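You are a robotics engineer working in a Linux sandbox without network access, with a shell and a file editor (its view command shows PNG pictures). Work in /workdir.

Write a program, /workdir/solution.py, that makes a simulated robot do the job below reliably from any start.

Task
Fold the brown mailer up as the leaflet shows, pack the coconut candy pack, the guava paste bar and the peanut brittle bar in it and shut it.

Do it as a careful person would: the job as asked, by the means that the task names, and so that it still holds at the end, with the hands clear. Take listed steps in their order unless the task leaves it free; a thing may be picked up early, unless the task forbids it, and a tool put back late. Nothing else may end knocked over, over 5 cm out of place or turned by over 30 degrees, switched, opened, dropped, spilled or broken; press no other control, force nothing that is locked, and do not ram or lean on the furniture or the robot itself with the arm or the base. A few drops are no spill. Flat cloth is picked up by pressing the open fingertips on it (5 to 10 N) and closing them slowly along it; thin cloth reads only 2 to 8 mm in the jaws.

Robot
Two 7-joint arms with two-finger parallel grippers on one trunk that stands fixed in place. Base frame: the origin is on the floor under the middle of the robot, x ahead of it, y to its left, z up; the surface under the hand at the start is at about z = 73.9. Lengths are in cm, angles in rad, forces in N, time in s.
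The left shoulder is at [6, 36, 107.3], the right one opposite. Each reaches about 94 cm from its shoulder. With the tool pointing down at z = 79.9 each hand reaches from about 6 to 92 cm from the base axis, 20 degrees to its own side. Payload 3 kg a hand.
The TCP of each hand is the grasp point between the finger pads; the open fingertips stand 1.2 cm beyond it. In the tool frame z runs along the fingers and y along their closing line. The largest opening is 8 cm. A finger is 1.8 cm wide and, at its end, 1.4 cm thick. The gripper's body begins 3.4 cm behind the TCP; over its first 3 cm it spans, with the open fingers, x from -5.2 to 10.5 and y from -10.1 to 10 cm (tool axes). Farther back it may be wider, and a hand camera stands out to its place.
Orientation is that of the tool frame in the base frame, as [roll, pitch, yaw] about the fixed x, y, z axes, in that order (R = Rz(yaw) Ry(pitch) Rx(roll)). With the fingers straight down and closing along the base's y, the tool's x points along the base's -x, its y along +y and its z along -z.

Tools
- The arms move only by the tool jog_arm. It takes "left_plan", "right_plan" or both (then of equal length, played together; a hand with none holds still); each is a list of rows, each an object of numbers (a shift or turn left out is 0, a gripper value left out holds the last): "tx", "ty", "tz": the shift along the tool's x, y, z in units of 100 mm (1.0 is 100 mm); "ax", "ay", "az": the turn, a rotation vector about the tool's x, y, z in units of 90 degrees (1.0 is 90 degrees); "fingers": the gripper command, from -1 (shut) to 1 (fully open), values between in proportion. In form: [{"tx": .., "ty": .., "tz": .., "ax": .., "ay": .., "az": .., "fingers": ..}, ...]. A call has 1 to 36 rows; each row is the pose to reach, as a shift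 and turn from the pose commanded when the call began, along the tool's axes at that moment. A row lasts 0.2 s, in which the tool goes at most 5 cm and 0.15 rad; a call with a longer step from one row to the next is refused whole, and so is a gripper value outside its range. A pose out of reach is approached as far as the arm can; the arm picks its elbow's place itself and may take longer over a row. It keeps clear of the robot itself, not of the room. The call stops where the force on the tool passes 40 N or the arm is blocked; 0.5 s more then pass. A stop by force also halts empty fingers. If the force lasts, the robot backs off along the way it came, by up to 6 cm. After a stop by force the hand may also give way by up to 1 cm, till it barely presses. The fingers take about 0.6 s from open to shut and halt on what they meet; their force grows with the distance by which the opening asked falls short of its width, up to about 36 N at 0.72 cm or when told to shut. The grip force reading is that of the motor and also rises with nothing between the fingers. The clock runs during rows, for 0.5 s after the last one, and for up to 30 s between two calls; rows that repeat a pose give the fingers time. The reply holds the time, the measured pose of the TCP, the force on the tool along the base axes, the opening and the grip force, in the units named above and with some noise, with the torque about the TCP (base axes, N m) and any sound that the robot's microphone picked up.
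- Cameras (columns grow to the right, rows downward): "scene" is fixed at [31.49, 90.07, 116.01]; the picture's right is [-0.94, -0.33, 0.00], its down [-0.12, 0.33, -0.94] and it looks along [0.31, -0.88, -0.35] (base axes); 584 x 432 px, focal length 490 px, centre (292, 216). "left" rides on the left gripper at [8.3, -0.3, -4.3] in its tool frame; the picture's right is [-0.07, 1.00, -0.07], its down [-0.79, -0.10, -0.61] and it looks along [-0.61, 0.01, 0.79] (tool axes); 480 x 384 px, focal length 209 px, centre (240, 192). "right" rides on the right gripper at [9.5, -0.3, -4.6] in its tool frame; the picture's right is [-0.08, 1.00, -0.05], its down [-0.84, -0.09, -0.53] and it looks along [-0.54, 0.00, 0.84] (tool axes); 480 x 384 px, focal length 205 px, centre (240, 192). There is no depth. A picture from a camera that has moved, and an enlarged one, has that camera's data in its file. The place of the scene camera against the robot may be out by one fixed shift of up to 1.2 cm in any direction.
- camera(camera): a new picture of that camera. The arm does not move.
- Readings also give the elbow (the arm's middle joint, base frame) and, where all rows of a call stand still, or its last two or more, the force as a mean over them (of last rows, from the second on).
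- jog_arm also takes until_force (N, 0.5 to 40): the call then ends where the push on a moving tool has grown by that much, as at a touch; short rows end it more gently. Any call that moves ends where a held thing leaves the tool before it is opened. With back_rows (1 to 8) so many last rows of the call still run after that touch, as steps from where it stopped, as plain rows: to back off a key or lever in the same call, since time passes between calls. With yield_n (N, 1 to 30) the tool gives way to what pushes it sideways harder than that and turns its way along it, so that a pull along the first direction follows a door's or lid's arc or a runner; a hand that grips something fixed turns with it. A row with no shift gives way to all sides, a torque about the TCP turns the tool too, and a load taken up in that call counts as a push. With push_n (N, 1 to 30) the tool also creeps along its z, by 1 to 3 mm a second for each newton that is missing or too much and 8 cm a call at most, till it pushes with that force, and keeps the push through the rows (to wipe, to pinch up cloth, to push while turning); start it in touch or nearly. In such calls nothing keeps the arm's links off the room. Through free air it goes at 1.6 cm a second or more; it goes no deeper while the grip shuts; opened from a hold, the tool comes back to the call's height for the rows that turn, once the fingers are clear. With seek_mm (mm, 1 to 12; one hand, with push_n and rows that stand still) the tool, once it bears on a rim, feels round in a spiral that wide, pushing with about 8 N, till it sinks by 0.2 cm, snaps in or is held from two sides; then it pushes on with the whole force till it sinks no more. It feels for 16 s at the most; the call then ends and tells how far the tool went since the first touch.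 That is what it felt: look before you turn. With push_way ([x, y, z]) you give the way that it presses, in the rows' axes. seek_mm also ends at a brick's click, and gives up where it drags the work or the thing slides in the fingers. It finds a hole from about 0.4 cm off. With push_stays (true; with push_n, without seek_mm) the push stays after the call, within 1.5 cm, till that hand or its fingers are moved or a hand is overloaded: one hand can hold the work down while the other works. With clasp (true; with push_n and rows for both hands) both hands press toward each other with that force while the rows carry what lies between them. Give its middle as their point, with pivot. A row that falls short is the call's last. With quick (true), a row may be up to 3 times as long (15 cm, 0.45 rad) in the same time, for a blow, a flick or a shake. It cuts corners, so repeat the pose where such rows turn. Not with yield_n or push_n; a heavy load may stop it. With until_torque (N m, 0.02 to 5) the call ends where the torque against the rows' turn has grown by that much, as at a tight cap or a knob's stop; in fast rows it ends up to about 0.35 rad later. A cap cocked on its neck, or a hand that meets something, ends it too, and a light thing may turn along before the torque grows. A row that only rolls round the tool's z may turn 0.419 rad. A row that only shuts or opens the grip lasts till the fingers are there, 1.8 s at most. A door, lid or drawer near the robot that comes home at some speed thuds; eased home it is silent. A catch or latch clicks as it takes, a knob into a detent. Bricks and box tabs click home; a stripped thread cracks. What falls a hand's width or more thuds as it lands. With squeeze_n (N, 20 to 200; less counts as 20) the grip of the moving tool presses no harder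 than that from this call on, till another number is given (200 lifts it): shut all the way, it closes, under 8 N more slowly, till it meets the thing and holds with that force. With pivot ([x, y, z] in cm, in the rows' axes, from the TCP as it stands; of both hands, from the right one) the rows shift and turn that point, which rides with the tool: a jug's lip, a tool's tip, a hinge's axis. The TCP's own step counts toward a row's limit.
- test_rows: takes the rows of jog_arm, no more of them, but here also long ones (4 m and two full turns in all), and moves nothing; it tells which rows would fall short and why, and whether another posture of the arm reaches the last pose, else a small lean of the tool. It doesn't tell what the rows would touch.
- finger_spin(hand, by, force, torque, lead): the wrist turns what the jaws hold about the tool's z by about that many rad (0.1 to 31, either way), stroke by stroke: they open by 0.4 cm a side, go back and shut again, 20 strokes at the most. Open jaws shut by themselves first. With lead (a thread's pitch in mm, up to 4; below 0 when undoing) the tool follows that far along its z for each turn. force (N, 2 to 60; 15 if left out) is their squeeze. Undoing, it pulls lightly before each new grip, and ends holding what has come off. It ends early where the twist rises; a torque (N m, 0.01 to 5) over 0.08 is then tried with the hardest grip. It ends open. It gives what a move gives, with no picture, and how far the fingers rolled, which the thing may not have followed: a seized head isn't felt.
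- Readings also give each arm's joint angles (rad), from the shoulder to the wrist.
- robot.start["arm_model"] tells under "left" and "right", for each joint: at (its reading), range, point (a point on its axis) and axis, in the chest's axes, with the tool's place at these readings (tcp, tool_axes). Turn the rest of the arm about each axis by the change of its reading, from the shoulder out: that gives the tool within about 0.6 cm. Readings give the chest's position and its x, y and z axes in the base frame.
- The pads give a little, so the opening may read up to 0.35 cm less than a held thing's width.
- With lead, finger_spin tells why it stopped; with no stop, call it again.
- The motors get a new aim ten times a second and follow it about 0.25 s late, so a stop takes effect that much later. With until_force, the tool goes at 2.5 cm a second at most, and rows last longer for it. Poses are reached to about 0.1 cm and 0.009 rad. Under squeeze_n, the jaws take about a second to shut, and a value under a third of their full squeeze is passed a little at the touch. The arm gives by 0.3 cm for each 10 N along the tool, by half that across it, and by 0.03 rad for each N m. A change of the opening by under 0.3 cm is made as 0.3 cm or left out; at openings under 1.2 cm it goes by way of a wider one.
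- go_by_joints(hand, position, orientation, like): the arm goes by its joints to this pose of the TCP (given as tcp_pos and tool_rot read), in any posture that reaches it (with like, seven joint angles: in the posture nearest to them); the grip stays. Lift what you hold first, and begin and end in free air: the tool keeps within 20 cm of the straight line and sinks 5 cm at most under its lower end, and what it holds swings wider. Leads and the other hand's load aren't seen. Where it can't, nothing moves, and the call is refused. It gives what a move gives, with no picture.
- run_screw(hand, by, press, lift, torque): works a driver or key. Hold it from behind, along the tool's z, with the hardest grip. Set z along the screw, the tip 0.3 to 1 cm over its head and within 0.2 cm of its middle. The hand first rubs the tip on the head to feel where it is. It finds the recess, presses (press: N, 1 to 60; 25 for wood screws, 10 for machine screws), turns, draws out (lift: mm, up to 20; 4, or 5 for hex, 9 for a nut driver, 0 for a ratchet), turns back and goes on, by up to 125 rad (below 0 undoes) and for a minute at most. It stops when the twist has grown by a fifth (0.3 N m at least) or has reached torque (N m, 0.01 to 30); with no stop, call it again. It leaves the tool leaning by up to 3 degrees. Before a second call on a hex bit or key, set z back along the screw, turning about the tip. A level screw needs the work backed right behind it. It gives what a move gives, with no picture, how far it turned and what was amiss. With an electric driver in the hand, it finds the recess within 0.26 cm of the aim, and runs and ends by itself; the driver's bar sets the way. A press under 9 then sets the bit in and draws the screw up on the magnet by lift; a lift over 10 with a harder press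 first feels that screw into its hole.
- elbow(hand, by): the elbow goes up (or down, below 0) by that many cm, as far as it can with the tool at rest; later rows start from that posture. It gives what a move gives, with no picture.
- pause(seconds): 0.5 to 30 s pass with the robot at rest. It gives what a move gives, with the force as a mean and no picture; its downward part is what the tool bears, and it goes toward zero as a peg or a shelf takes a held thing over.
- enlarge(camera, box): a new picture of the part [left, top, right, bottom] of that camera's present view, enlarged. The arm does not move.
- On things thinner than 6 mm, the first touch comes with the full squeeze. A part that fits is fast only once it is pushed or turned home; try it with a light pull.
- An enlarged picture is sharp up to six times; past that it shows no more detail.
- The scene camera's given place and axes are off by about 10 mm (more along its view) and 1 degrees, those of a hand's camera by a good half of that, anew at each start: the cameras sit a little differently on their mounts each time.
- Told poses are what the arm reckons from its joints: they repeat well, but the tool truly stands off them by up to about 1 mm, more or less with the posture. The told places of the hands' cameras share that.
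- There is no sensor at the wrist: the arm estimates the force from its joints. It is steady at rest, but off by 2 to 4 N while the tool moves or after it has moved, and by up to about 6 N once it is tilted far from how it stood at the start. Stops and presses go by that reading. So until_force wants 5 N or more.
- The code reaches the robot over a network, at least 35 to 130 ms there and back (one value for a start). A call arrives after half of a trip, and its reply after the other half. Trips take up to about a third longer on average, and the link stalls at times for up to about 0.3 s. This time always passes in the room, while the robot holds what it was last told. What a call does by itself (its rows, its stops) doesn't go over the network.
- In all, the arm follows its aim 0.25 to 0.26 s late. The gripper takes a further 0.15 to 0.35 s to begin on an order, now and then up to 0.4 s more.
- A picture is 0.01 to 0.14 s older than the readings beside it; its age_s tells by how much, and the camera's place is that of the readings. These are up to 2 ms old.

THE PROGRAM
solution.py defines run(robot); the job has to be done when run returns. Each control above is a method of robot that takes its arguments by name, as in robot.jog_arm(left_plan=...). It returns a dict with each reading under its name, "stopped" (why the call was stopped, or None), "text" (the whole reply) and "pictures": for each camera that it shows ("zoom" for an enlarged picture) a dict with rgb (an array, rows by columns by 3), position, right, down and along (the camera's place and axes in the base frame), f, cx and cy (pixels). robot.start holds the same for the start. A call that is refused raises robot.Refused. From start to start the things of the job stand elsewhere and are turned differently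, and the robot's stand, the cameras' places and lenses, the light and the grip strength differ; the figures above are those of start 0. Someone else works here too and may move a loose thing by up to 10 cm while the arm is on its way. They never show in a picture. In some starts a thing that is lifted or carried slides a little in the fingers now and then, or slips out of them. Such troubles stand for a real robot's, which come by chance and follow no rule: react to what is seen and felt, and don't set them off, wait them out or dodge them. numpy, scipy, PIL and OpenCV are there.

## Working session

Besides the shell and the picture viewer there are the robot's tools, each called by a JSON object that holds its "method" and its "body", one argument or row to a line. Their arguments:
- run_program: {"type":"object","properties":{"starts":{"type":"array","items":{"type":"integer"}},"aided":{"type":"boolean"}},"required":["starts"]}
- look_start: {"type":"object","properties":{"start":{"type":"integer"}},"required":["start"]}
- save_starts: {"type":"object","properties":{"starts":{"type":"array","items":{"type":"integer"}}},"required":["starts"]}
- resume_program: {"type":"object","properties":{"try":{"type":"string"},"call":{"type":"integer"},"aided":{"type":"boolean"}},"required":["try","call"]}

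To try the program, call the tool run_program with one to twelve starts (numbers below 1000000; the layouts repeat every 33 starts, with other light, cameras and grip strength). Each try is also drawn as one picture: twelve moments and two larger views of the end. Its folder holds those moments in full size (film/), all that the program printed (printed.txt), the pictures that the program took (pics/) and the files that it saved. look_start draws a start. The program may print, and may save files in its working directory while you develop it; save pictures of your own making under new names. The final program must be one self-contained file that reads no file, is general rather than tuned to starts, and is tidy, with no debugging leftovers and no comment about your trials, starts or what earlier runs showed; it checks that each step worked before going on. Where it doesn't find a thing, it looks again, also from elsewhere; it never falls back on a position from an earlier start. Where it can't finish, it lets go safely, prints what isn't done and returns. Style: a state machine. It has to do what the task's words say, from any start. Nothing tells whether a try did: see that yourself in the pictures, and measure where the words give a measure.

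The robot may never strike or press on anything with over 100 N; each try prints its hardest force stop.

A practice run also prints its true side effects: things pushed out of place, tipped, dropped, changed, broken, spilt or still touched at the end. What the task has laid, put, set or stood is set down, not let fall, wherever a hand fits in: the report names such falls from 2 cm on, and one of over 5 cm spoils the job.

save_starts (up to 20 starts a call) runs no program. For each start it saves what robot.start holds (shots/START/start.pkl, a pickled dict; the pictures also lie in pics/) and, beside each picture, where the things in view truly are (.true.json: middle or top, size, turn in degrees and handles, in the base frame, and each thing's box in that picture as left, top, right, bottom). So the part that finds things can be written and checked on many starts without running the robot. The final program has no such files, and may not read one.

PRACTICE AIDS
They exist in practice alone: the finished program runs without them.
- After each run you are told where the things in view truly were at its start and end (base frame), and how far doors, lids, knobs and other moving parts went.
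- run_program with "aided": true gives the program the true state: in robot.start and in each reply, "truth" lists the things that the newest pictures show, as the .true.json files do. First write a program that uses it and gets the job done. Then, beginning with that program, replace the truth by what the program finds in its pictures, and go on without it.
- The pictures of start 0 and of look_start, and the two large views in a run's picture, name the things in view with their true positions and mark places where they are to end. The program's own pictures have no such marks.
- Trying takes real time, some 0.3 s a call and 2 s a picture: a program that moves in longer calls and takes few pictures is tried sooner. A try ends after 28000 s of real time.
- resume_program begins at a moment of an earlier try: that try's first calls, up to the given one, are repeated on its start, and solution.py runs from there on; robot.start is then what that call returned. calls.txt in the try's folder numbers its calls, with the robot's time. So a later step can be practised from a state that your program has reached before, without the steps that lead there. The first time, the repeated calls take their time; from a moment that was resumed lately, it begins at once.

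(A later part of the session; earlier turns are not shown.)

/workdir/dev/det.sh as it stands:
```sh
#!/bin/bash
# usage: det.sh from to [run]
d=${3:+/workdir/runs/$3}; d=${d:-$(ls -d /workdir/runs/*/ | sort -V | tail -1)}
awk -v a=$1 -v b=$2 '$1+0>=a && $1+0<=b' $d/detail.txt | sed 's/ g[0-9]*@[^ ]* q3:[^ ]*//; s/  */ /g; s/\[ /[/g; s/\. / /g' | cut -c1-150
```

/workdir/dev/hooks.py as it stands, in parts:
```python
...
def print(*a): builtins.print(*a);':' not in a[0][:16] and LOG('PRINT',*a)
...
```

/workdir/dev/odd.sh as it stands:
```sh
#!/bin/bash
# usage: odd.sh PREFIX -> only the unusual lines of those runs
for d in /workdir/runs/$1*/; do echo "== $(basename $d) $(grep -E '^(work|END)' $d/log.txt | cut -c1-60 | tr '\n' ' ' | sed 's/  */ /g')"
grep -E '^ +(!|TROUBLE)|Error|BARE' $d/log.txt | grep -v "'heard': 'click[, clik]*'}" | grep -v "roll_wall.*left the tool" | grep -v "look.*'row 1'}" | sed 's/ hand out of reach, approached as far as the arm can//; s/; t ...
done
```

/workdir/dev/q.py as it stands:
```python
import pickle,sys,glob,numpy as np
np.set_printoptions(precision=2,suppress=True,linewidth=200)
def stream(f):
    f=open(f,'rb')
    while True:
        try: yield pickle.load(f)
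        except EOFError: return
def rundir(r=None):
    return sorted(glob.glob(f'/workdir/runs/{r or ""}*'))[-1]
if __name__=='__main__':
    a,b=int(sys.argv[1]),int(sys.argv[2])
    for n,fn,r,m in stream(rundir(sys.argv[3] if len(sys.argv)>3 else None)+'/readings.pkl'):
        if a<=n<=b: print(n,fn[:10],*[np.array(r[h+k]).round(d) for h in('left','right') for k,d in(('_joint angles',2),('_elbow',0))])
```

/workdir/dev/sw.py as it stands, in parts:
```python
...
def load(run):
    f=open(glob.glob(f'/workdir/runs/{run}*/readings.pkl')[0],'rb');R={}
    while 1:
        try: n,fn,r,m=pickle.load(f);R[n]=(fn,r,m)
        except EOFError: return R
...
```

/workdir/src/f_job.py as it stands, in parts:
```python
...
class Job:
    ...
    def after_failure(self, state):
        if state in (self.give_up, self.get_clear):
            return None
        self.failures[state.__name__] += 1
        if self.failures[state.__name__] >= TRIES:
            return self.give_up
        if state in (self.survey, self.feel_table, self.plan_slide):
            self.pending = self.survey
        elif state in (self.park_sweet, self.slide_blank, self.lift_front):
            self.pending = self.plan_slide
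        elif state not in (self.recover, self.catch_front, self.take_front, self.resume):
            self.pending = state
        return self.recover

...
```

{"method": "run_program", "body": {
  "starts": [67,81,87,88,91,94,95,96],
  "aided": true
}}

```text
start 67: the program ran to its end; ended at 134 s after 81 calls; force stops 0; side effects: sweets box front is still touched; picture: runs/121_start67/film.png
truly, at the start (base frame, cm): brown mailer middle [59.9, -7.8, 73.9], turned 5.0 degrees; coconut candy pack middle [68.8, -39.0, 74.6]; brown mailer inside top [59.9, -7.4, 74.1], turned 5.0 degrees; guava paste bar middle [40.4, 30.0, 74.6], turned -162.0 degrees; peanut brittle bar middle [44.9, -47.0, 74.6], turned -93.0 degrees; brown mailer tuck flap middle [57.4, 19.7, 73.9], turned to -0.0 degrees (shut 90.0, open 0.0); brown mailer lid middle [58.2, 10.8, 73.9], turned to -0.0 degrees (shut 90.0, open 0.0); brown mailer right lid wing middle [69.7, 11.8, 73.9], turned to 0.0 degrees (shut 90.0, open 0.0); brown mailer back wall middle [59.0, 1.6, 73.9], turned to -0.0 degrees (shut 90.0, open 0.0); brown mailer right back ear middle [71.0, 2.6, 73.9], turned to 0.0 degrees (shut 90.0, open 0.0); brown mailer left lid wing middle [46.8, 9.7, 73.9], turned to 0.0 degrees (shut 90.0, open 0.0); brown mailer left back ear middle [47.1, 0.4, 73.9], turned to 0.0 degrees (shut 90.0, open 0.0); brown mailer right outer wall middle [73.4, -6.5, 73.9], turned to -0.0 degrees (shut 90.0, open 0.0); brown mailer left front ear middle [48.8, -18.1, 73.9], turned to -0.0 degrees (shut 90.0, open 0.0); leaflet middle [90.9, 34.0, 87.0], turned -89.0 degrees; brown mailer right wall top middle [77.5, -6.1, 73.9], turned to 0.0 degrees (shut 90.0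, open 0.0)
truly, at the end (base frame, cm): brown mailer middle [46.4, -1.5, 74.0], turned -89.0 degrees; coconut candy pack middle [68.8, -39.0, 74.6]; brown mailer inside top [46.8, -1.5, 74.1], turned -89.0 degrees; guava paste bar middle [41.5, 41.9, 74.6], turned -143.0 degrees; peanut brittle bar middle [44.9, -47.0, 74.6], turned -93.0 degrees; brown mailer left front ear middle [40.5, 10.4, 77.6], turned to 0.0 degrees (shut 90.0, open 0.0); brown mailer front wall middle [40.6, -1.6, 77.7], turned to 88.6 degrees (shut 90.0, open 0.0); brown mailer left outer wall middle [46.2, 12.1, 74.0], turned to 0.5 degrees (shut 90.0, open 0.0); brown mailer left wall top middle [46.2, 16.1, 74.0], turned to 0.0 degrees (shut 90.0, open 0.0); brown mailer left inner wall middle [46.1, 20.2, 74.0], turned to -0.0 degrees (shut 90.0, open 0.0); brown mailer left back ear middle [55.5, 10.6, 73.9], turned to 0.6 degrees (shut 90.0, open 0.0); brown mailer back wall middle [55.8, -1.4, 73.9], turned to 0.2 degrees (shut 90.0, open 0.0); brown mailer right front ear middle [40.8, -13.6, 77.6], turned to 0.3 degrees (shut 90.0, open 0.0); brown mailer right outer wall middle [46.5, -15.1, 74.0], turned to 0.1 degrees (shut 90.0, open 0.0); brown mailer right wall top middle [46.6, -19.2, 74.0], turned to 0.0 degrees (shut 90.0, open 0.0); brown mailer right inner wall middle [46.6, -23.2, 74.0], turned to 0.0 degrees (shut 90.0, open 0.0)
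truly, parts that move: brown mailer tuck flap turns from 90 (shut) to 0 (open) degrees: -0 at the start, -0 to -0 on the way, -0 at the end; brown mailer lid turns from 90 (shut) to 0 (open) degrees: -0 at the start, -0 to -0 on the way, 0 at the end; brown mailer right lid wing turns from 90 (shut) to 0 (open) degrees: 0 at the start, 0 to 0 on the way, 0 at the end; brown mailer back wall turns from 90 (shut) to 0 (open) degrees: -0 at the start, -0 to 4.1 on the way, 0.2 at the end; brown mailer right back ear turns from 90 (shut) to 0 (open) degrees: 0 at the start, 0 to 0 on the way, 0 at the end; brown mailer left lid wing turns from 90 (shut) to 0 (open) degrees: 0 at the start, 0 to 0 on the way, 0 at the end; brown mailer left back ear turns from 90 (shut) to 0 (open) degrees: 0 at the start, 0 to 0.6 on the way, 0.6 at the end; brown mailer right outer wall turns from 90 (shut) to 0 (open) degrees: -0 at the start, -0 to 0.1 on the way, 0.1 at the end
Not done: back wall, left ears, right ears, left wall, right wall, coconut candy pack, guava paste bar, peanut brittle bar, left wing, right wing, lid.

start 81: the program ran to its end; ended at 184 s after 117 calls; force stops 2, the hardest at 40 N; side effects: sweets box front is still touched; picture: runs/121_start81/film.png
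truly, at the start (base frame, cm): brown mailer middle [56.4, -8.3, 74.6], turned -47.0 degrees; coconut candy pack middle [47.4, -39.1, 75.3]; brown mailer inside top [56.7, -8.0, 74.8], turned -47.0 degrees; guava paste bar middle [62.7, -34.1, 75.3], turned 103.0 degrees; peanut brittle bar middle [34.4, 19.6, 75.3], turned 93.0 degrees; brown mailer right front ear middle [57.9, -23.4, 74.6], turned to -0.0 degrees (shut 90.0, open 0.0); brown mailer left back ear middle [54.9, 6.8, 74.6], turned to 0.0 degrees (shut 90.0, open 0.0); brown mailer left wall top middle [44.3, 4.6, 74.6], turned to 0.0 degrees (shut 90.0, open 0.0); brown mailer left inner wall middle [41.5, 7.5, 74.6], turned to 0.0 degrees (shut 90.0, open 0.0); brown mailer left outer wall middle [47.1, 1.6, 74.6], turned to -0.0 degrees (shut 90.0, open 0.0); brown mailer left lid wing middle [62.0, 12.8, 74.6], turned to 0.0 degrees (shut 90.0, open 0.0); brown mailer front wall middle [49.6, -14.7, 74.6], turned to -0.0 degrees (shut 90.0, open 0.0); brown mailer right wall top middle [68.6, -21.1, 74.6], turned to 0.0 degrees (shut 90.0, open 0.0); brown mailer back wall middle [63.3, -1.8, 74.6], turned to -0.0 degrees (shut 90.0, open 0.0); brown mailer right outer wall middle [65.8, -18.2, 74.6], turned to -0.0 degrees (shut 90.0, open 0.0); brown mailer right inner wall middle [71.3, -24.1, 74.6], turned to 0.0 degrees (shut 90.0, open 0.0)
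truly, at the end (base frame, cm): brown mailer middle [42.1, -7.9, 74.7], turned -90.0 degrees; coconut candy pack middle [52.1, -48.9, 75.4]; brown mailer inside top [42.5, -7.9, 74.8], turned -90.0 degrees; guava paste bar middle [65.0, -40.0, 75.3], turned 97.0 degrees; brown mailer left front ear middle [36.4, 4.1, 78.3], turned to 0.0 degrees (shut 90.0, open 0.0); brown mailer front wall middle [36.3, -7.9, 78.4], turned to 89.0 degrees (shut 90.0, open 0.0); brown mailer left outer wall middle [42.1, 5.7, 74.7], turned to 0.3 degrees (shut 90.0, open 0.0); brown mailer left wall top middle [42.1, 9.8, 74.7], turned to 0.0 degrees (shut 90.0, open 0.0); brown mailer left inner wall middle [42.1, 13.8, 74.7], turned to 0.0 degrees (shut 90.0, open 0.0); brown mailer left back ear middle [51.4, 4.0, 74.7], turned to 0.3 degrees (shut 90.0, open 0.0); brown mailer back wall middle [51.5, -8.0, 74.7], turned to -0.0 degrees (shut 90.0, open 0.0); brown mailer right front ear middle [36.3, -19.9, 78.3], turned to 0.4 degrees (shut 90.0, open 0.0); brown mailer right wall top middle [42.0, -25.6, 74.7], turned to 0.0 degrees (shut 90.0, open 0.0); brown mailer right inner wall middle [42.0, -29.6, 74.7], turned to 0.0 degrees (shut 90.0, open 0.0); brown mailer right outer wall middle [42.0, -21.5, 74.7], turned to 0.2 degrees (shut 90.0, open 0.0); brown mailer right back ear middle [51.3, -20.0, 74.7], turned to 0.0 degrees (shut 90.0, open 0.0)
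truly, parts that move: brown mailer right front ear turns from 90 (shut) to 0 (open) degrees: -0 at the start, -0 to 0.4 on the way, 0.4 at the end; brown mailer left back ear turns from 90 (shut) to 0 (open) degrees: 0 at the start, 0 to 0.3 on the way, 0.3 at the end; brown mailer left wall top turns from 90 (shut) to 0 (open) degrees: 0 at the start, 0 to 0 on the way, 0 at the end; brown mailer left inner wall turns from 90 (shut) to 0 (open) degrees: 0 at the start, 0 to 0 on the way, 0 at the end; brown mailer left outer wall turns from 90 (shut) to 0 (open) degrees: -0 at the start, -0 to 0.3 on the way, 0.3 at the end; brown mailer left lid wing turns from 90 (shut) to 0 (open) degrees: 0 at the start, 0 to 0 on the way, 0 at the end; brown mailer front wall turns from 90 (shut) to 0 (open) degrees: -0 at the start, -0 to 89 on the way, 89 at the end; brown mailer right wall top turns from 90 (shut) to 0 (open) degrees: 0 at the start, 0 to 0 on the way, 0 at the end
Not done: back wall, left ears, right ears, left wall, right wall, coconut candy pack, guava paste bar, peanut brittle bar, left wing, right wing, lid.

start 87: the program ran to its end; ended at 163 s after 102 calls; force stops 1, the hardest at 40 N; side effects: sweets box front is still touched; picture: runs/121_start87/film.png
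truly, at the start (base frame, cm): brown mailer middle [57.3, 12.1, 74.5], turned -74.0 degrees; coconut candy pack middle [44.9, 46.4, 75.2]; brown mailer inside top [57.7, 12.2, 74.6], turned -74.0 degrees; guava paste bar middle [81.5, -10.7, 75.1], turned 164.0 degrees; peanut brittle bar middle [65.1, -21.1, 75.1], turned -106.0 degrees; brown mailer left inner wall middle [51.4, 33.0, 74.5], turned to 0.0 degrees (shut 90.0, open 0.0); brown mailer left wall top middle [52.5, 29.2, 74.5], turned to 0.0 degrees (shut 90.0, open 0.0); brown mailer left front ear middle [45.1, 21.2, 74.5], turned to -0.0 degrees (shut 90.0, open 0.0); brown mailer left outer wall middle [53.6, 25.2, 74.5], turned to -0.0 degrees (shut 90.0, open 0.0); brown mailer right inner wall middle [63.2, -8.8, 74.5], turned to 0.0 degrees (shut 90.0, open 0.0); brown mailer right wall top middle [62.1, -4.9, 74.5], turned to 0.0 degrees (shut 90.0, open 0.0); brown mailer left back ear middle [62.9, 26.2, 74.5], turned to 0.0 degrees (shut 90.0, open 0.0); brown mailer right outer wall middle [61.0, -1.0, 74.5], turned to -0.0 degrees (shut 90.0, open 0.0); brown mailer front wall middle [48.3, 9.6, 74.5], turned to -0.0 degrees (shut 90.0, open 0.0); brown mailer right front ear middle [51.6, -2.0, 74.5], turned to -0.0 degrees (shut 90.0, open 0.0); brown mailer right back ear middle [69.5, 3.1, 74.5], turned to 0.0 degrees (shut 90.0, open 0.0)
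truly, at the end (base frame, cm): brown mailer middle [47.3, -2.2, 74.5], turned -90.0 degrees; coconut candy pack middle [44.9, 46.4, 75.2]; brown mailer inside top [47.7, -2.2, 74.6], turned -90.0 degrees; guava paste bar middle [76.9, -26.9, 75.1], turned 153.0 degrees; peanut brittle bar middle [67.9, -37.1, 75.1], turned -121.0 degrees; brown mailer right front ear middle [41.5, -14.2, 78.1], turned to 0.0 degrees (shut 90.0, open 0.0); brown mailer front wall middle [41.5, -2.2, 78.2], turned to 89.0 degrees (shut 90.0, open 0.0); brown mailer right outer wall middle [47.2, -15.8, 74.5], turned to 0.4 degrees (shut 90.0, open 0.0); brown mailer right wall top middle [47.2, -19.9, 74.5], turned to 0.0 degrees (shut 90.0, open 0.0); brown mailer right inner wall middle [47.1, -23.9, 74.6], turned to 0.0 degrees (shut 90.0, open 0.0); brown mailer right back ear middle [56.5, -14.3, 74.5], turned to 0.4 degrees (shut 90.0, open 0.0); brown mailer back wall middle [56.7, -2.3, 74.5], turned to -0.0 degrees (shut 90.0, open 0.0); brown mailer left front ear middle [41.6, 9.8, 78.1], turned to 0.0 degrees (shut 90.0, open 0.0); brown mailer left outer wall middle [47.3, 11.4, 74.5], turned to 0.0 degrees (shut 90.0, open 0.0); brown mailer left wall top middle [47.3, 15.5, 74.5], turned to 0.0 degrees (shut 90.0, open 0.0); brown mailer left inner wall middle [47.4, 19.5, 74.5], turned to 0.0 degrees (shut 90.0, open 0.0)
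truly, parts that move: brown mailer left inner wall turns from 90 (shut) to 0 (open) degrees: 0 at the start, 0 to 0 on the way, 0 at the end; brown mailer left wall top turns from 90 (shut) to 0 (open) degrees: 0 at the start, 0 to 0 on the way, 0 at the end; brown mailer left front ear turns from 90 (shut) to 0 (open) degrees: -0 at the start, -0 to -0 on the way, 0 at the end; brown mailer left outer wall turns from 90 (shut) to 0 (open) degrees: -0 at the start, -0 to 0.1 on the way, 0 at the end; brown mailer right inner wall turns from 90 (shut) to 0 (open) degrees: 0 at the start, 0 to 0 on the way, 0 at the end; brown mailer right wall top turns from 90 (shut) to 0 (open) degrees: 0 at the start, 0 to 0 on the way, 0 at the end; brown mailer left back ear turns from 90 (shut) to 0 (open) degrees: 0 at the start, 0 to 0 on the way, 0 at the end; brown mailer right outer wall turns from 90 (shut) to 0 (open) degrees: -0 at the start, -0 to 0.4 on the way, 0.4 at the end
Not done: back wall, left ears, right ears, left wall, right wall, coconut candy pack, guava paste bar, peanut brittle bar, left wing, right wing, lid.

start 88: the program ran to its end; ended at 132 s after 83 calls; force stops 0; side effects: sweets box front is still touched; picture: runs/121_start88/film.png
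truly, at the start (base frame, cm): brown mailer middle [56.9, -7.6, 74.2], turned -126.0 degrees; coconut candy pack middle [62.1, -38.8, 74.9]; brown mailer inside top [57.2, -7.8, 74.4], turned -126.0 degrees; guava paste bar middle [58.9, 40.6, 74.9], turned 157.0 degrees; peanut brittle bar middle [42.4, -37.2, 74.8], turned -162.0 degrees; brown mailer right back ear middle [57.4, -22.7, 74.2], turned to 0.0 degrees (shut 90.0, open 0.0); brown mailer right lid wing middle [65.2, -27.8, 74.2], turned to 0.0 degrees (shut 90.0, open 0.0); brown mailer right wall top middle [46.6, -21.9, 74.2], turned to 0.0 degrees (shut 90.0, open 0.0); brown mailer right inner wall middle [44.2, -25.2, 74.2], turned to 0.0 degrees (shut 90.0, open 0.0); brown mailer left inner wall middle [69.6, 10.0, 74.2], turned to 0.0 degrees (shut 90.0, open 0.0); brown mailer right outer wall middle [48.9, -18.6, 74.2], turned to -0.0 degrees (shut 90.0, open 0.0); brown mailer left wall top middle [67.3, 6.8, 74.2], turned to 0.0 degrees (shut 90.0, open 0.0); brown mailer left outer wall middle [64.9, 3.5, 74.2], turned to -0.0 degrees (shut 90.0, open 0.0); brown mailer left front ear middle [56.5, 7.6, 74.2], turned to -0.0 degrees (shut 90.0, open 0.0); brown mailer lid middle [72.0, -18.5, 74.2], turned to -0.0 degrees (shut 90.0, open 0.0); brown mailer back wall middle [64.5, -13.1, 74.2], turned to -0.0 degrees (shut 90.0, open 0.0)
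truly, at the end (base frame, cm): brown mailer middle [46.0, -1.9, 74.2], turned -90.0 degrees; coconut candy pack middle [62.1, -38.8, 74.9]; brown mailer inside top [46.4, -1.9, 74.4], turned -90.0 degrees; guava paste bar middle [58.9, 40.6, 74.9], turned 157.0 degrees; peanut brittle bar middle [42.6, -46.0, 74.8], turned -175.0 degrees; brown mailer left front ear middle [40.4, 10.2, 77.9], turned to 0.6 degrees (shut 90.0, open 0.0); brown mailer front wall middle [40.3, -1.9, 78.0], turned to 88.8 degrees (shut 90.0, open 0.0); brown mailer left outer wall middle [46.1, 11.7, 74.3], turned to 0.1 degrees (shut 90.0, open 0.0); brown mailer left wall top middle [46.1, 15.8, 74.3], turned to 0.0 degrees (shut 90.0, open 0.0); brown mailer left inner wall middle [46.1, 19.8, 74.3], turned to 0.0 degrees (shut 90.0, open 0.0); brown mailer left back ear middle [55.3, 10.1, 74.2], turned to 0.2 degrees (shut 90.0, open 0.0); brown mailer back wall middle [55.4, -1.9, 74.2], turned to 0.2 degrees (shut 90.0, open 0.0); brown mailer right front ear middle [40.2, -13.9, 77.9], turned to 0.0 degrees (shut 90.0, open 0.0); brown mailer right wall top middle [45.9, -19.6, 74.2], turned to -0.0 degrees (shut 90.0, open 0.0); brown mailer right inner wall middle [45.9, -23.6, 74.2], turned to -0.0 degrees (shut 90.0, open 0.0); brown mailer right outer wall middle [45.9, -15.5, 74.2], turned to 0.0 degrees (shut 90.0, open 0.0)
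truly, parts that move: brown mailer right back ear turns from 90 (shut) to 0 (open) degrees: 0 at the start, 0 to 0.3 on the way, 0.3 at the end; brown mailer right lid wing turns from 90 (shut) to 0 (open) degrees: 0 at the start, 0 to 0 on the way, 0 at the end; brown mailer right wall top turns from 90 (shut) to 0 (open) degrees: 0 at the start, 0 to 0 on the way, -0 at the end; brown mailer right inner wall turns from 90 (shut) to 0 (open) degrees: 0 at the start, 0 to 0 on the way, -0 at the end; brown mailer left inner wall turns from 90 (shut) to 0 (open) degrees: 0 at the start, 0 to 0 on the way, 0 at the end; brown mailer right outer wall turns from 90 (shut) to 0 (open) degrees: -0 at the start, -0 to -0 on the way, 0 at the end; brown mailer left wall top turns from 90 (shut) to 0 (open) degrees: 0 at the start, 0 to 0 on the way, 0 at the end; brown mailer left outer wall turns from 90 (shut) to 0 (open) degrees: -0 at the start, -0 to 0.2 on the way, 0.1 at the end
Not done: back wall, left ears, right ears, left wall, right wall, coconut candy pack, guava paste bar, peanut brittle bar, left wing, right wing, lid.

start 91: the program ran to its end; ended at 174 s after 116 calls; force stops 0; side effects: sweets box front is still touched; picture: runs/121_start91/film.png
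truly, at the start (base frame, cm): brown mailer middle [56.3, 1.1, 74.9], turned -118.0 degrees; coconut candy pack middle [51.9, -31.3, 75.6]; brown mailer inside top [56.7, 0.9, 75.1], turned -118.0 degrees; guava paste bar middle [66.6, -25.6, 75.6], turned 177.0 degrees; peanut brittle bar middle [40.9, 38.9, 75.5], turned -57.0 degrees; brown mailer left front ear middle [53.9, 16.1, 74.9], turned to -0.0 degrees (shut 90.0, open 0.0); brown mailer left inner wall middle [66.6, 20.2, 74.9], turned to 0.0 degrees (shut 90.0, open 0.0); brown mailer left wall top middle [64.7, 16.7, 74.9], turned to 0.0 degrees (shut 90.0, open 0.0); brown mailer right inner wall middle [46.1, -18.0, 74.9], turned to 0.0 degrees (shut 90.0, open 0.0); brown mailer right lid wing middle [67.3, -17.8, 74.9], turned to 0.0 degrees (shut 90.0, open 0.0); brown mailer left outer wall middle [62.8, 13.1, 74.9], turned to -0.0 degrees (shut 90.0, open 0.0); brown mailer right back ear middle [58.8, -13.9, 74.9], turned to 0.0 degrees (shut 90.0, open 0.0); brown mailer right wall top middle [48.0, -14.5, 74.9], turned to 0.0 degrees (shut 90.0, open 0.0); brown mailer right outer wall middle [49.9, -10.9, 74.9], turned to -0.0 degrees (shut 90.0, open 0.0); brown mailer front wall middle [48.1, 5.5, 74.9], turned to -0.0 degrees (shut 90.0, open 0.0); brown mailer left back ear middle [70.2, 7.3, 74.9], turned to 0.0 degrees (shut 90.0, open 0.0)
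truly, at the end (base frame, cm): brown mailer middle [45.9, -2.0, 74.9], turned -90.0 degrees; coconut candy pack middle [58.5, -41.4, 75.6]; brown mailer inside top [46.3, -2.0, 75.1], turned -90.0 degrees; guava paste bar middle [71.0, -29.9, 75.6], turned 173.0 degrees; peanut brittle bar middle [41.1, 41.9, 75.5], turned -52.0 degrees; brown mailer left front ear middle [40.3, 10.1, 78.5], turned to 0.3 degrees (shut 90.0, open 0.0); brown mailer front wall middle [40.3, -1.9, 78.6], turned to 89.5 degrees (shut 90.0, open 0.0); brown mailer left outer wall middle [46.0, 11.6, 74.9], turned to 0.2 degrees (shut 90.0, open 0.0); brown mailer left wall top middle [46.1, 15.7, 74.9], turned to 0.0 degrees (shut 90.0, open 0.0); brown mailer left inner wall middle [46.1, 19.7, 74.9], turned to 0.0 degrees (shut 90.0, open 0.0); brown mailer left back ear middle [55.3, 10.0, 74.9], turned to 0.2 degrees (shut 90.0, open 0.0); brown mailer back wall middle [55.4, -2.1, 74.9], turned to -0.0 degrees (shut 90.0, open 0.0); brown mailer right front ear middle [40.2, -14.0, 78.5], turned to 0.0 degrees (shut 90.0, open 0.0); brown mailer right wall top middle [45.8, -19.7, 75.0], turned to 0.0 degrees (shut 90.0, open 0.0); brown mailer right outer wall middle [45.8, -15.6, 74.9], turned to 0.1 degrees (shut 90.0, open 0.0); brown mailer right inner wall middle [45.8, -23.7, 75.0], turned to -0.0 degrees (shut 90.0, open 0.0)
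truly, parts that move: brown mailer left front ear turns from 90 (shut) to 0 (open) degrees: -0 at the start, -0 to 0.3 on the way, 0.3 at the end; brown mailer left inner wall turns from 90 (shut) to 0 (open) degrees: 0 at the start, 0 to 0 on the way, 0 at the end; brown mailer left wall top turns from 90 (shut) to 0 (open) degrees: 0 at the start, 0 to 0 on the way, 0 at the end; brown mailer right inner wall turns from 90 (shut) to 0 (open) degrees: 0 at the start, 0 to 0 on the way, -0 at the end; brown mailer right lid wing turns from 90 (shut) to 0 (open) degrees: 0 at the start, 0 to 0 on the way, 0 at the end; brown mailer left outer wall turns from 90 (shut) to 0 (open) degrees: -0 at the start, -0 to 0.2 on the way, 0.2 at the end; brown mailer right back ear turns from 90 (shut) to 0 (open) degrees: 0 at the start, 0 to 0 on the way, 0 at the end; brown mailer right wall top turns from 90 (shut) to 0 (open) degrees: 0 at the start, 0 to 0 on the way, 0 at the end
Not done: back wall, left ears, right ears, left wall, right wall, coconut candy pack, guava paste bar, peanut brittle bar, left wing, right wing, lid.

start 94: the program ran to its end; ended at 154 s after 98 calls; force stops 0; side effects: sweets box front is still touched; picture: runs/121_start94/film.png
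truly, at the start (base frame, cm): brown mailer middle [53.2, 4.5, 73.7], turned -100.0 degrees; coconut candy pack middle [62.8, -34.5, 74.4]; brown mailer inside top [53.6, 4.5, 73.9], turned -100.0 degrees; guava paste bar middle [35.3, 40.7, 74.4], turned -28.0 degrees; peanut brittle bar middle [65.9, -26.1, 74.3], turned 9.0 degrees; leaflet middle [73.2, 42.9, 86.8], turned -73.0 degrees; brown mailer right inner wall middle [49.6, -16.9, 73.7], turned to 0.0 degrees (shut 90.0, open 0.0); brown mailer left inner wall middle [56.9, 25.9, 73.7], turned to 0.0 degrees (shut 90.0, open 0.0); brown mailer left wall top middle [56.2, 22.0, 73.7], turned to 0.0 degrees (shut 90.0, open 0.0); brown mailer right wall top middle [50.2, -12.9, 73.7], turned to 0.0 degrees (shut 90.0, open 0.0); brown mailer left outer wall middle [55.5, 17.9, 73.7], turned to -0.0 degrees (shut 90.0, open 0.0); brown mailer left back ear middle [64.4, 14.8, 73.7], turned to 0.0 degrees (shut 90.0, open 0.0); brown mailer right back ear middle [60.3, -8.9, 73.7], turned to 0.0 degrees (shut 90.0, open 0.0); brown mailer right outer wall middle [50.9, -8.9, 73.7], turned to -0.0 degrees (shut 90.0, open 0.0); brown mailer left front ear middle [46.1, 18.0, 73.7], turned to -0.0 degrees (shut 90.0, open 0.0); brown mailer right lid wing middle [69.6, -9.9, 73.7], turned to 0.0 degrees (shut 90.0, open 0.0)
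truly, at the end (base frame, cm): brown mailer middle [46.1, -1.8, 73.8], turned -90.0 degrees; coconut candy pack middle [65.2, -38.1, 74.5]; brown mailer inside top [46.5, -1.8, 73.9], turned -90.0 degrees; guava paste bar middle [35.3, 40.7, 74.4], turned -28.0 degrees; peanut brittle bar middle [77.7, -27.1, 74.3], turned 6.0 degrees; brown mailer left front ear middle [40.4, 10.2, 77.4], turned to 0.3 degrees (shut 90.0, open 0.0); brown mailer front wall middle [40.4, -1.8, 77.5], turned to 88.4 degrees (shut 90.0, open 0.0); brown mailer left outer wall middle [46.1, 11.8, 73.8], turned to 0.3 degrees (shut 90.0, open 0.0); brown mailer left wall top middle [46.1, 15.8, 73.8], turned to 0.0 degrees (shut 90.0, open 0.0); brown mailer left inner wall middle [46.1, 19.9, 73.8], turned to 0.0 degrees (shut 90.0, open 0.0); brown mailer left back ear middle [55.4, 10.2, 73.7], turned to 0.3 degrees (shut 90.0, open 0.0); brown mailer back wall middle [55.5, -1.9, 73.7], turned to 0.5 degrees (shut 90.0, open 0.0); brown mailer right front ear middle [40.4, -13.9, 77.4], turned to 0.0 degrees (shut 90.0, open 0.0); brown mailer right wall top middle [46.1, -19.5, 73.8], turned to 0.0 degrees (shut 90.0, open 0.0); brown mailer right outer wall middle [46.1, -15.4, 73.8], turned to 0.0 degrees (shut 90.0, open 0.0); brown mailer right inner wall middle [46.1, -23.6, 73.8], turned to 0.0 degrees (shut 90.0, open 0.0)
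truly, parts that move: brown mailer right inner wall turns from 90 (shut) to 0 (open) degrees: 0 at the start, 0 to 0 on the way, 0 at the end; brown mailer left inner wall turns from 90 (shut) to 0 (open) degrees: 0 at the start, 0 to 0 on the way, 0 at the end; brown mailer left wall top turns from 90 (shut) to 0 (open) degrees: 0 at the start, 0 to 0 on the way, 0 at the end; brown mailer right wall top turns from 90 (shut) to 0 (open) degrees: 0 at the start, 0 to 0 on the way, 0 at the end; brown mailer left outer wall turns from 90 (shut) to 0 (open) degrees: -0 at the start, -0 to 0.3 on the way, 0.3 at the end; brown mailer left back ear turns from 90 (shut) to 0 (open) degrees: 0 at the start, 0 to 0.3 on the way, 0.3 at the end; brown mailer right back ear turns from 90 (shut) to 0 (open) degrees: 0 at the start, 0 to 0.2 on the way, 0.2 at the end; brown mailer right outer wall turns from 90 (shut) to 0 (open) degrees: -0 at the start, -0 to -0 on the way, 0 at the end
Not done: back wall, left ears, right ears, left wall, right wall, coconut candy pack, guava paste bar, peanut brittle bar, left wing, right wing, lid.

start 95: the program ran to its end; ended at 193 s after 114 calls; force stops 0; side effects: sweets box front is still touched; picture: runs/121_start95/film.png
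truly, at the start (base frame, cm): brown mailer middle [54.1, -3.7, 75.0], turned 22.0 degrees; coconut candy pack middle [51.2, -33.4, 75.7]; brown mailer inside top [54.0, -3.4, 75.1], turned 22.0 degrees; guava paste bar middle [50.8, -43.3, 75.7], turned 84.0 degrees; peanut brittle bar middle [39.0, 43.9, 75.6], turned 153.0 degrees; brown mailer right back ear middle [61.7, 9.4, 75.0], turned to 0.0 degrees (shut 90.0, open 0.0); brown mailer right lid wing middle [57.7, 17.8, 75.0], turned to 0.0 degrees (shut 90.0, open 0.0); brown mailer back wall middle [50.5, 5.0, 75.0], turned to -0.0 degrees (shut 90.0, open 0.0); brown mailer lid middle [47.0, 13.5, 75.0], turned to -0.0 degrees (shut 90.0, open 0.0); brown mailer right outer wall middle [66.7, 1.5, 75.0], turned to -0.0 degrees (shut 90.0, open 0.0); brown mailer right wall top middle [70.5, 3.0, 75.0], turned to 0.0 degrees (shut 90.0, open 0.0); brown mailer right inner wall middle [74.2, 4.6, 75.0], turned to 0.0 degrees (shut 90.0, open 0.0); brown mailer tuck flap middle [43.6, 21.7, 75.0], turned to -0.0 degrees (shut 90.0, open 0.0); brown mailer left back ear middle [39.5, 0.2, 75.0], turned to 0.0 degrees (shut 90.0, open 0.0); brown mailer right front ear middle [68.8, -7.7, 75.0], turned to -0.0 degrees (shut 90.0, open 0.0); brown mailer left lid wing middle [36.4, 9.1, 75.0], turned to 0.0 degrees (shut 90.0, open 0.0)
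truly, at the end (base frame, cm): brown mailer middle [46.1, -1.9, 75.0], turned -90.0 degrees; coconut candy pack middle [64.0, -38.5, 75.7]; brown mailer inside top [46.5, -1.9, 75.1], turned -90.0 degrees; guava paste bar middle [51.0, -46.1, 75.7], turned 81.0 degrees; peanut brittle bar middle [39.0, 43.9, 75.6], turned 153.0 degrees; brown mailer left front ear middle [40.3, 10.1, 78.6], turned to 0.0 degrees (shut 90.0, open 0.0); brown mailer front wall middle [40.4, -1.9, 78.7], turned to 89.1 degrees (shut 90.0, open 0.0); brown mailer left outer wall middle [46.0, 11.7, 75.0], turned to 0.3 degrees (shut 90.0, open 0.0); brown mailer left wall top middle [46.0, 15.8, 75.0], turned to 0.0 degrees (shut 90.0, open 0.0); brown mailer left inner wall middle [46.0, 19.8, 75.0], turned to 0.0 degrees (shut 90.0, open 0.0); brown mailer left back ear middle [55.3, 10.1, 75.0], turned to 0.3 degrees (shut 90.0, open 0.0); brown mailer back wall middle [55.5, -1.9, 75.0], turned to -0.0 degrees (shut 90.0, open 0.0); brown mailer right front ear middle [40.4, -14.0, 78.6], turned to 0.1 degrees (shut 90.0, open 0.0); brown mailer right wall top middle [46.1, -19.6, 75.0], turned to 0.0 degrees (shut 90.0, open 0.0); brown mailer right outer wall middle [46.1, -15.5, 75.0], turned to 0.0 degrees (shut 90.0, open 0.0); brown mailer right inner wall middle [46.1, -23.6, 75.0], turned to 0.0 degrees (shut 90.0, open 0.0)
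truly, parts that move: brown mailer right back ear turns from 90 (shut) to 0 (open) degrees: 0 at the start, 0 to 0 on the way, 0 at the end; brown mailer right lid wing turns from 90 (shut) to 0 (open) degrees: 0 at the start, 0 to 0 on the way, 0 at the end; brown mailer back wall turns from 90 (shut) to 0 (open) degrees: -0 at the start, -0 to 3.7 on the way, -0 at the end; brown mailer lid turns from 90 (shut) to 0 (open) degrees: -0 at the start, -0 to -0 on the way, 0 at the end; brown mailer right outer wall turns from 90 (shut) to 0 (open) degrees: -0 at the start, -0 to -0 on the way, 0 at the end; brown mailer right wall top turns from 90 (shut) to 0 (open) degrees: 0 at the start, 0 to 0 on the way, 0 at the end; brown mailer right inner wall turns from 90 (shut) to 0 (open) degrees: 0 at the start, 0 to 0 on the way, 0 at the end; brown mailer tuck flap turns from 90 (shut) to 0 (open) degrees: -0 at the start, -0 to -0 on the way, 0 at the end
Not done: back wall, left ears, right ears, left wall, right wall, coconut candy pack, guava paste bar, peanut brittle bar, left wing, right wing, lid.

start 96: the program ran to its end; ended at 176 s after 115 calls; force stops 0; side effects: sweets box front is still touched; picture: runs/121_start96/film.png
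truly, at the start (base frame, cm): brown mailer middle [43.8, 2.9, 75.0], turned -113.0 degrees; coconut candy pack middle [54.4, -29.3, 75.7]; brown mailer inside top [44.1, 2.8, 75.2], turned -113.0 degrees; guava paste bar middle [65.7, -31.4, 75.8], turned -128.0 degrees; peanut brittle bar middle [40.4, 38.6, 75.8], turned 136.0 degrees; brown mailer left inner wall middle [52.3, 22.9, 75.0], turned to 0.0 degrees (shut 90.0, open 0.0); brown mailer left wall top middle [50.7, 19.2, 75.0], turned to 0.0 degrees (shut 90.0, open 0.0); brown mailer left back ear middle [57.0, 10.3, 75.0], turned to 0.0 degrees (shut 90.0, open 0.0); brown mailer left outer wall middle [49.1, 15.4, 75.0], turned to -0.0 degrees (shut 90.0, open 0.0); leaflet middle [72.7, 40.2, 88.2], turned -60.0 degrees; brown mailer right lid wing middle [56.4, -14.9, 75.0], turned to 0.0 degrees (shut 90.0, open 0.0); brown mailer left lid wing middle [65.4, 6.2, 75.0], turned to 0.0 degrees (shut 90.0, open 0.0); brown mailer left front ear middle [40.0, 17.6, 75.0], turned to -0.0 degrees (shut 90.0, open 0.0); brown mailer right back ear middle [47.6, -11.8, 75.0], turned to 0.0 degrees (shut 90.0, open 0.0); brown mailer back wall middle [52.4, -0.8, 75.0], turned to -0.0 degrees (shut 90.0, open 0.0); brown mailer tuck flap middle [69.1, -7.9, 75.0], turned to -0.0 degrees (shut 90.0, open 0.0)
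truly, at the end (base frame, cm): brown mailer middle [46.2, -2.2, 75.1], turned -90.0 degrees; coconut candy pack middle [57.8, -45.7, 75.7]; brown mailer inside top [46.6, -2.2, 75.3], turned -90.0 degrees; guava paste bar middle [70.6, -34.1, 75.8], turned -130.0 degrees; peanut brittle bar middle [40.4, 42.0, 75.8], turned 141.0 degrees; brown mailer right front ear middle [40.5, -14.2, 78.6], turned to 0.0 degrees (shut 90.0, open 0.0); brown mailer front wall middle [40.5, -2.2, 78.8], turned to 89.2 degrees (shut 90.0, open 0.0); brown mailer right outer wall middle [46.2, -15.8, 75.1], turned to 0.6 degrees (shut 90.0, open 0.0); brown mailer right wall top middle [46.2, -19.9, 75.1], turned to 0.0 degrees (shut 90.0, open 0.0); brown mailer right inner wall middle [46.2, -23.9, 75.1], turned to -0.0 degrees (shut 90.0, open 0.0); brown mailer right back ear middle [55.4, -14.2, 75.1], turned to 0.8 degrees (shut 90.0, open 0.0); brown mailer back wall middle [55.6, -2.2, 75.1], turned to -0.0 degrees (shut 90.0, open 0.0); brown mailer left front ear middle [40.5, 9.8, 78.8], turned to 0.5 degrees (shut 90.0, open 0.0); brown mailer left wall top middle [46.1, 15.5, 75.3], turned to 0.0 degrees (shut 90.0, open 0.0); brown mailer left inner wall middle [46.1, 19.5, 75.3], turned to 0.0 degrees (shut 90.0, open 0.0); brown mailer left outer wall middle [46.1, 11.4, 75.2], turned to 0.0 degrees (shut 90.0, open 0.0)
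truly, parts that move: brown mailer left inner wall turns from 90 (shut) to 0 (open) degrees: 0 at the start, 0 to 0 on the way, 0 at the end; brown mailer left wall top turns from 90 (shut) to 0 (open) degrees: 0 at the start, 0 to 0 on the way, 0 at the end; brown mailer left back ear turns from 90 (shut) to 0 (open) degrees: 0 at the start, 0 to 0 on the way, 0 at the end; brown mailer left outer wall turns from 90 (shut) to 0 (open) degrees: -0 at the start, -0 to -0 on the way, 0 at the end; brown mailer right lid wing turns from 90 (shut) to 0 (open) degrees: 0 at the start, 0 to 0 on the way, 0 at the end; brown mailer left lid wing turns from 90 (shut) to 0 (open) degrees: 0 at the start, 0 to 0 on the way, 0 at the end; brown mailer left front ear turns from 90 (shut) to 0 (open) degrees: -0 at the start, -0 to 0.6 on the way, 0.5 at the end; brown mailer right back ear turns from 90 (shut) to 0 (open) degrees: 0 at the start, 0 to 0.8 on the way, 0.8 at the end
Not done: back wall, left ears, right ears, left wall, right wall, coconut candy pack, guava paste bar, peanut brittle bar, left wing, right wing, lid.
```

```bash
cd /workdir; bash dev/odd.sh 121; for r in runs/121_start*; do echo -n "$(basename $r) "; grep -E "^[0-9]+ lift_front" $r/detail.txt | sed -n '2p;5p' | sed 's/ g[0-9]*@[0-9./]* q3:[-0-9.,]*//; s/lift_front//; s/  */ /g' | grep -o -E "(FW=[0-9]+ )?\[[^]]*\]$" | tr '\n' ' '; echo; done
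```

```text
== 121_start67 work [ 46 -2 -90] [ 45.8 -1.5 -90. ] left END #81 t134 real149 
== 121_start81 work [ 42 -8 -90] [ 43.02 -8.77 -86. ] left END #117 t184 real209 
   ! 21 feel_table {'stopped': 'stopped in row 2 (right hand): the force on the tool passed its limit at 40 N'}
   ! 99 lift_front {'stopped': 'stopped in row 17 (right hand): the force on the tool passed its limit at 40 N'}
== 121_start87 work [ 47 -2 -90] [ 48.46 -0.5 -90. ] right END #102 t163 real172 
   ! 24 feel_table {'stopped': 'stopped in row 2 (right hand): the force on the tool passed its limit at 40 N'}
== 121_start88 work [ 46 -2 -90] [ 46.47 -1.5 -90. ] left END #83 t132 real150 
== 121_start91 work [ 46 -2 -90] [ 39.56 -1.5 -90. ] left END #116 t174 real201 
   ! 70 pick {'stopped': 'stopped in row 3 (right hand): the held thing left the tool'}
== 121_start94 work [ 46 -2 -90] [ 41.17 -2.77 -86. ] left END #98 t154 real177 
== 121_start95 work [ 46 -2 -90] [ 34.89 -3.5 -90. ] left END #114 t193 real223 
== 121_start96 work [ 46 -2 -90] [ 39.82 1.5 -90. ] right END #115 t176 real203 
   ! 70 pick {'stopped': 'stopped in row 4 (right hand): the held thing left the tool'}
121_start67 FW=18 [-0.20 0.04 0.0 -0.6] FW=44 [-0.23 0.13 -0.1 -0.9] 
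121_start81 FW=12 [-0.01 0.17 0.2 -0.6 t2] FW=29 [-0.01 0.18 -0.1 -0.6] 
121_start87 FW=19 [0.06 0.20 -0.0 0.4] FW=43 [0.06 0.31 -0.0 0.9] 
121_start88 FW=19 [-0.05 0.19 -0.1 -0.3] FW=42 [-0.07 0.28 -0.1 -0.6] 
121_start91 FW=19 [0.05 -0.03 -0.1 -0.2] FW=43 [0.04 0.10 -0.1 -0.5] 
121_start94 FW=19 [-0.02 0.08 -0.0 -0.2] FW=43 [-0.05 0.22 -0.0 -0.6] 
121_start95 FW=19 [0.02 -0.02 -0.0 -0.2] FW=44 [-0.03 0.08 -0.0 -0.7] 
121_start96 FW=20 [0.09 0.09 -0.1 0.3] FW=44 [0.03 0.24 -0.1 0.8] 
```

```bash
cd /workdir && bash dev/det.sh 12 25 121_start81; echo; bash dev/det.sh 92 108 121_start81; echo; bash dev/det.sh 20 27 121_start87; python3 dev/q.py 19 23 121_start81;  python3 dev/q.py 97 101 121_start81; bash dev/det.sh 66 74 121_start91
```

```text
12 feel_table L[-26.2 10.5 0.6]F[0 0 -1]w0.0 rF[0 0 1] [0.07 0.02 -0.0 -0.1]
13 feel_table L[-26.2 10.5 0.3]F[-1 0 -1]w0.0 rF[0 0 0] [0.07 0.02 -0.0 -0.1]
14 feel_table L[-26.2 10.5 0.1]F[0 0 3]w0.0 rF[0 0 0] [0.07 0.02 -0.0 -0.1]
15 feel_table L[-26.2 10.5 0.1]F[-2 -1 10]w0.0 rF[0 1 0] [0.07 0.02 -0.0 -0.1]
16 feel_table L[-26.2 10.5 0.1]F[1 0 0]w0.0 rF[0 0 0] [0.07 0.02 -0.0 -0.1]
17 feel_table L[-26.3 10.5 30 ]F[1 0 0]w0.0 rF[-1 0 0] [0.07 0.02 -0.0 -0.1]
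18 feel_table lF[-1 1 -1] R[-0.3 -17.4 0.8]F[-1 0 2]w0.0 [0.07 0.03 -0.0 -0.0]
19 feel_table lF[-1 1 -1] R[-0.3 -17.4 0.6]F[-1 1 2]w0.0 [0.07 0.03 -0.0 -0.0]
20 feel_table lF[-1 1 -1] R[-0.3 -17.4 0.3]F[-1 1 1]w0.0 [0.07 0.03 -0.0 -0.0]
21 feel_table lF[0 1 -1] R[-0.3 -17.4 0.1]F[-1 1 0]w0.0 [0.07 0.03 -0.0 -0.0]
22 feel_table lF[0 1 0] R[-0.3 -17.4 0.1]F[0 0 3]w0.0 [0.07 0.03 -0.0 -0.0]
23 feel_table lF[0 1 0] R[-0.3 -17.4 0.1]F[-1 -3 12]w0.0 [0.07 0.03 -0.0 -0.0]
24 feel_table lF[0 1 -1] R[-0.3 -17.4 0.1]F[0 0 2]w0.0 [0.07 0.03 -0.0 -0.0]
25 feel_table lF[0 0 -1] R[-0.3 -17.6 30 ]F[-2 1 -1]w0.0 [0.07 0.04 -0.0 -0.0]

93 lift_front L[-7.6 -10.5 5.4]F[-1 0 0]w7.98 R[5.9 4.1 7.9]F[1 -1 0]w7.98 [0.00 0.01 0.0 -0.1]
94 press_flat lF[-1 1 0] R[2.2 4.1 0.9]F[-2 -1 2]w7.98 [-0.01 0.02 0.0 -0.0]
95 press_flat lF[-1 1 0] R[2.2 4.1 0.7]F[-2 0 2]w7.98 [-0.01 0.02 0.0 -0.0]
96 press_flat lF[-1 1 0] R[2.2 4.1 0.6]F[-1 -2 9]w7.98 [-0.01 0.02 -0.1 -0.0]
97 press_flat lF[-1 1 0] R[2.2 4.1 0.7]F[-2 0 2]w7.98 [-0.01 0.02 -0.1 -0.0]
98 press_flat lF[-1 1 0] R[2.2 4.1 0.6]F[-1 -5 20]w8.0 [-0.01 0.02 -0.1 -0.0]
99 lift_front L[-7.7 -7.9 3 ]F[-1 0 0]w8.0 rF[-2 2 5] BW=2 FW=12 [-0.01 0.17 0.2 -0.6 t2]
100 lift_front lF[0 2 -2] R[2.2 4.2 0.6]F[-1 -1 24]w7.98 BW=-0 FW=18 [-0.01 0.14 -0.1 -0.5]
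101 lift_front L[-7.5 -7.9 3.2]F[-2 0 -3]w8.0 rF[-1 -1 24] FW=20 [-0.01 0.14 -0.1 -0.5]
102 lift_front L[-7.5 -8 3.6]F[0 1 -4]w6.03 rF[-1 -1 24] FW=29 [-0.01 0.18 -0.1 -0.6]
103 lift_front L[-7.4 -8.1 3.7]F[0 -3 -2]w4.28 rF[-1 -1 24] FW=36 [-0.01 0.18 -0.1 -0.6]
104 lift_front L[-7.4 -7.9 3.6]F[0 -4 -1]w2.67 rF[-1 -1 24] FW=43 [-0.01 0.18 -0.1 -0.6]
105 lift_front L[-7.4 -8.1 3.5]F[1 -1 -2]w2.65 rF[-1 -1 24] FW=42 [-0.01 0.18 -0.1 -0.6]
106 pinch L[-7.5 -8.1 3.5]F[0 -4 -1]w1.3 rF[-1 -1 23] FW=47 [-0.01 0.18 -0.1 -0.6]
107 pinch L[-7.4 -8 3.6]F[-1 0 2]w0.29 rF[-1 -1 24] FW=53 [-0.01 0.18 -0.1 -0.6]
108 pinch lF[0 0 4] R[2.2 4 2.7]F[-1 1 2]w7.98 [-0.01 0.20 0.0 -0.3]

20 feel_table lF[1 1 0] R[26 -18.9 0.6]F[-1 -1 1]w0.0 [-0.02 0.07 -0.3 0.1]
21 feel_table lF[1 1 1] R[26 -19 0.3]F[-2 -1 0]w0.0 [-0.02 0.07 -0.3 0.1]
22 feel_table lF[1 1 1] R[25.9 -19 0 ]F[-2 -1 1]w0.0 [-0.02 0.07 -0.3 0.1]
23 feel_table lF[1 1 1] R[25.9 -19 -0.3]F[-1 -1 1]w0.0 [-0.02 0.07 -0.3 0.1]
24 feel_table lF[1 1 0] R[25.9 -19 -0.3]F[-1 -1 0]w0.0 [-0.02 0.07 -0.3 0.1]
25 feel_table lF[1 1 0] R[26 -19 -0.3]F[1 -7 9]w0.0 [-0.02 0.07 -0.3 0.1]
26 feel_table lF[1 1 0] R[25.9 -18.9 -0.3]F[-1 -3 0]w0.0 [-0.02 0.07 -0.3 0.1]
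27 feel_table lF[1 -1 0] R[25.9 -19 29.7]F[-1 -1 0]w0.0 [-0.02 0.07 -0.3 0.1]
19 feel_table [ 0.3  -0.31  0.11  2.44  0.04  1.01 -0.81] [  4.  36. 140.] [ 0.3   0.36  0.06  2.65 -0.16  0.13 -0.66] [ 24. -30. 134.]
20 feel_table [ 0.3  -0.31  0.11  2.44  0.04  1.01 -0.81] [  4.  36. 140.] [ 0.31  0.37  0.06  2.65 -0.17  0.12 -0.66] [ 24. -30. 134.]
21 feel_table [ 0.3  -0.31  0.11  2.44  0.04  1.01 -0.81] [  4.  36. 140.] [ 0.31  0.38  0.05  2.65 -0.17  0.12 -0.66] [ 24. -30. 134.]
22 feel_table [ 0.3  -0.31  0.11  2.44  0.04  1.01 -0.82] [  4.  36. 140.] [ 0.31  0.38  0.05  2.65 -0.17  0.12 -0.66] [ 24. -30. 134.]
23 feel_table [ 0.3  -0.31  0.11  2.44  0.04  1.01 -0.82] [  4.  36. 140.] [ 0.31  0.38  0.05  2.65 -0.17  0.12 -0.66] [ 24. -30. 134.]
97 press_flat [ 0.56  0.33  0.42  2.47 -1.34  0.52  0.71] [ 19.  24. 135.] [ 0.57  0.48 -0.03  2.34  1.28  0.41 -2.34] [ 25. -24. 132.]
98 press_flat [ 0.56  0.33  0.42  2.47 -1.34  0.52  0.71] [ 19.  24. 135.] [ 0.57  0.48 -0.03  2.34  1.28  0.41 -2.34] [ 25. -24. 132.]
99 lift_front [ 0.65  0.42  0.34  2.41 -1.61  0.65  0.96] [ 20.  22. 133.] [ 0.57  0.48 -0.04  2.34  1.26  0.42 -2.32] [ 25. -25. 132.]
100 lift_front [ 0.65  0.42  0.34  2.41 -1.61  0.66  0.96] [ 20.  22. 133.] [ 0.56  0.48 -0.03  2.34  1.28  0.41 -2.34] [ 25. -24. 131.]
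101 lift_front [ 0.65  0.42  0.34  2.41 -1.6   0.66  0.95] [ 20.  22. 133.] [ 0.56  0.48 -0.03  2.34  1.28  0.41 -2.34] [ 25. -24. 131.]
67 pick lF[-1 3 -1] R[30.8 11.5 3 ]F[1 0 -2]w8.01 [0.15 -0.07 -0.1 -0.0]
69 pick lF[1 3 -1] R[30.9 11.4 0.5]F[0 1 0]w8.01 [0.15 -0.07 -0.1 -0.0]
70 pick lF[1 3 -1] R[30.9 11.4 0.5]F[0 1 0]w4.25 [0.15 -0.07 -0.1 -0.0]
71 pick lF[1 3 -1] R[30.9 11.4 0.5]F[0 1 -1]w3.54 [0.15 -0.07 -0.1 -0.0]
72 pick lF[0 1 -1] R[30.9 11.4 4 ]F[1 -1 -3]w3.54 coc=[51.9,-31.3,79.0]t [0.15 -0.07 -0.1 -0.0]
73 park_sweet lF[0 2 -1] R[36.7 22 4 ]F[0 -1 -2]w3.54 coc=[58.5,-41.4,79.0]t [0.16 -0.08 -0.1 0.1]
74 park_sweet lF[-1 2 -1] R[36.6 22 0.5]F[0 -1 -1]w3.54 coc=[58.5,-41.4,75.7]t [0.16 -0.08 -0.1 0.1]
```

```bash
cd /workdir && cat > tmp/t11.py <<'EOF'
import glob,pickle,re,numpy as np
rows=[]
for d in sorted(glob.glob('runs/11[5-9]_*')+glob.glob('runs/12[01]_*')):
    if d.endswith('120_start94'): continue
    try: f=open(d+'/readings.pkl','rb')
    except: continue
    stops=[int(x) for x in re.findall(r'! (\d+) feel_table',open(d+'/log.txt').read())]
    best={}
    while 1:
        try:n,fn,r,m=pickle.load(f)
        except: break
        if n>40:break
        if fn=='feel_table':
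            for h,s in(('left',36),('right',-36)):
                p=r[h+'_tcp_pos']
                if p[2]<78:
                    b=best.setdefault(h,[0,0,0]);b[0]=round(np.hypot(p[0]-6,p[1]-s));b[1]=r[h+'_joint angles'][5];b[2]|=n in stops
    rows+=[(*b,h[0]) for h,b in best.items()]
from collections import defaultdict
g=defaultdict(list)
for r in rows:g[r[0]].append(r)
for k in sorted(g):print(k,len(g[k]),round(np.mean([r[1] for r in g[k]]),2),sum(r[2] for r in g[k]))
EOF
python3 tmp/t11.py; grep -h -o -E "! [0-9]+ \w+ .*limit at [0-9]+ N" runs/11[89]_*/log.txt runs/120_start{6,7,8}*/log.txt runs/120_start9{0,1,8}/log.txt | sed -E 's/! [0-9]+ (\w+).*\((\w+) hand.*at ([0-9]+) N/\1 \2 \3/' | sort | uniq -c
```

```text
37 1 0.04 1
38 1 0.08 0
40 11 0.11 0
41 6 0.12 1
42 6 0.14 0
43 8 0.16 0
44 26 0.18 1
45 1 0.18 0
46 1 0.2 0
47 3 0.22 0
48 2 0.24 0
49 1 0.26 0
50 4 0.28 0
51 1 0.32 0
57 1 0.43 0
      1 crease_back left 73
      3 lift_front right 40
      1 pinch left 40
      1 pinch left 41
      1 tuck_in right 40
```

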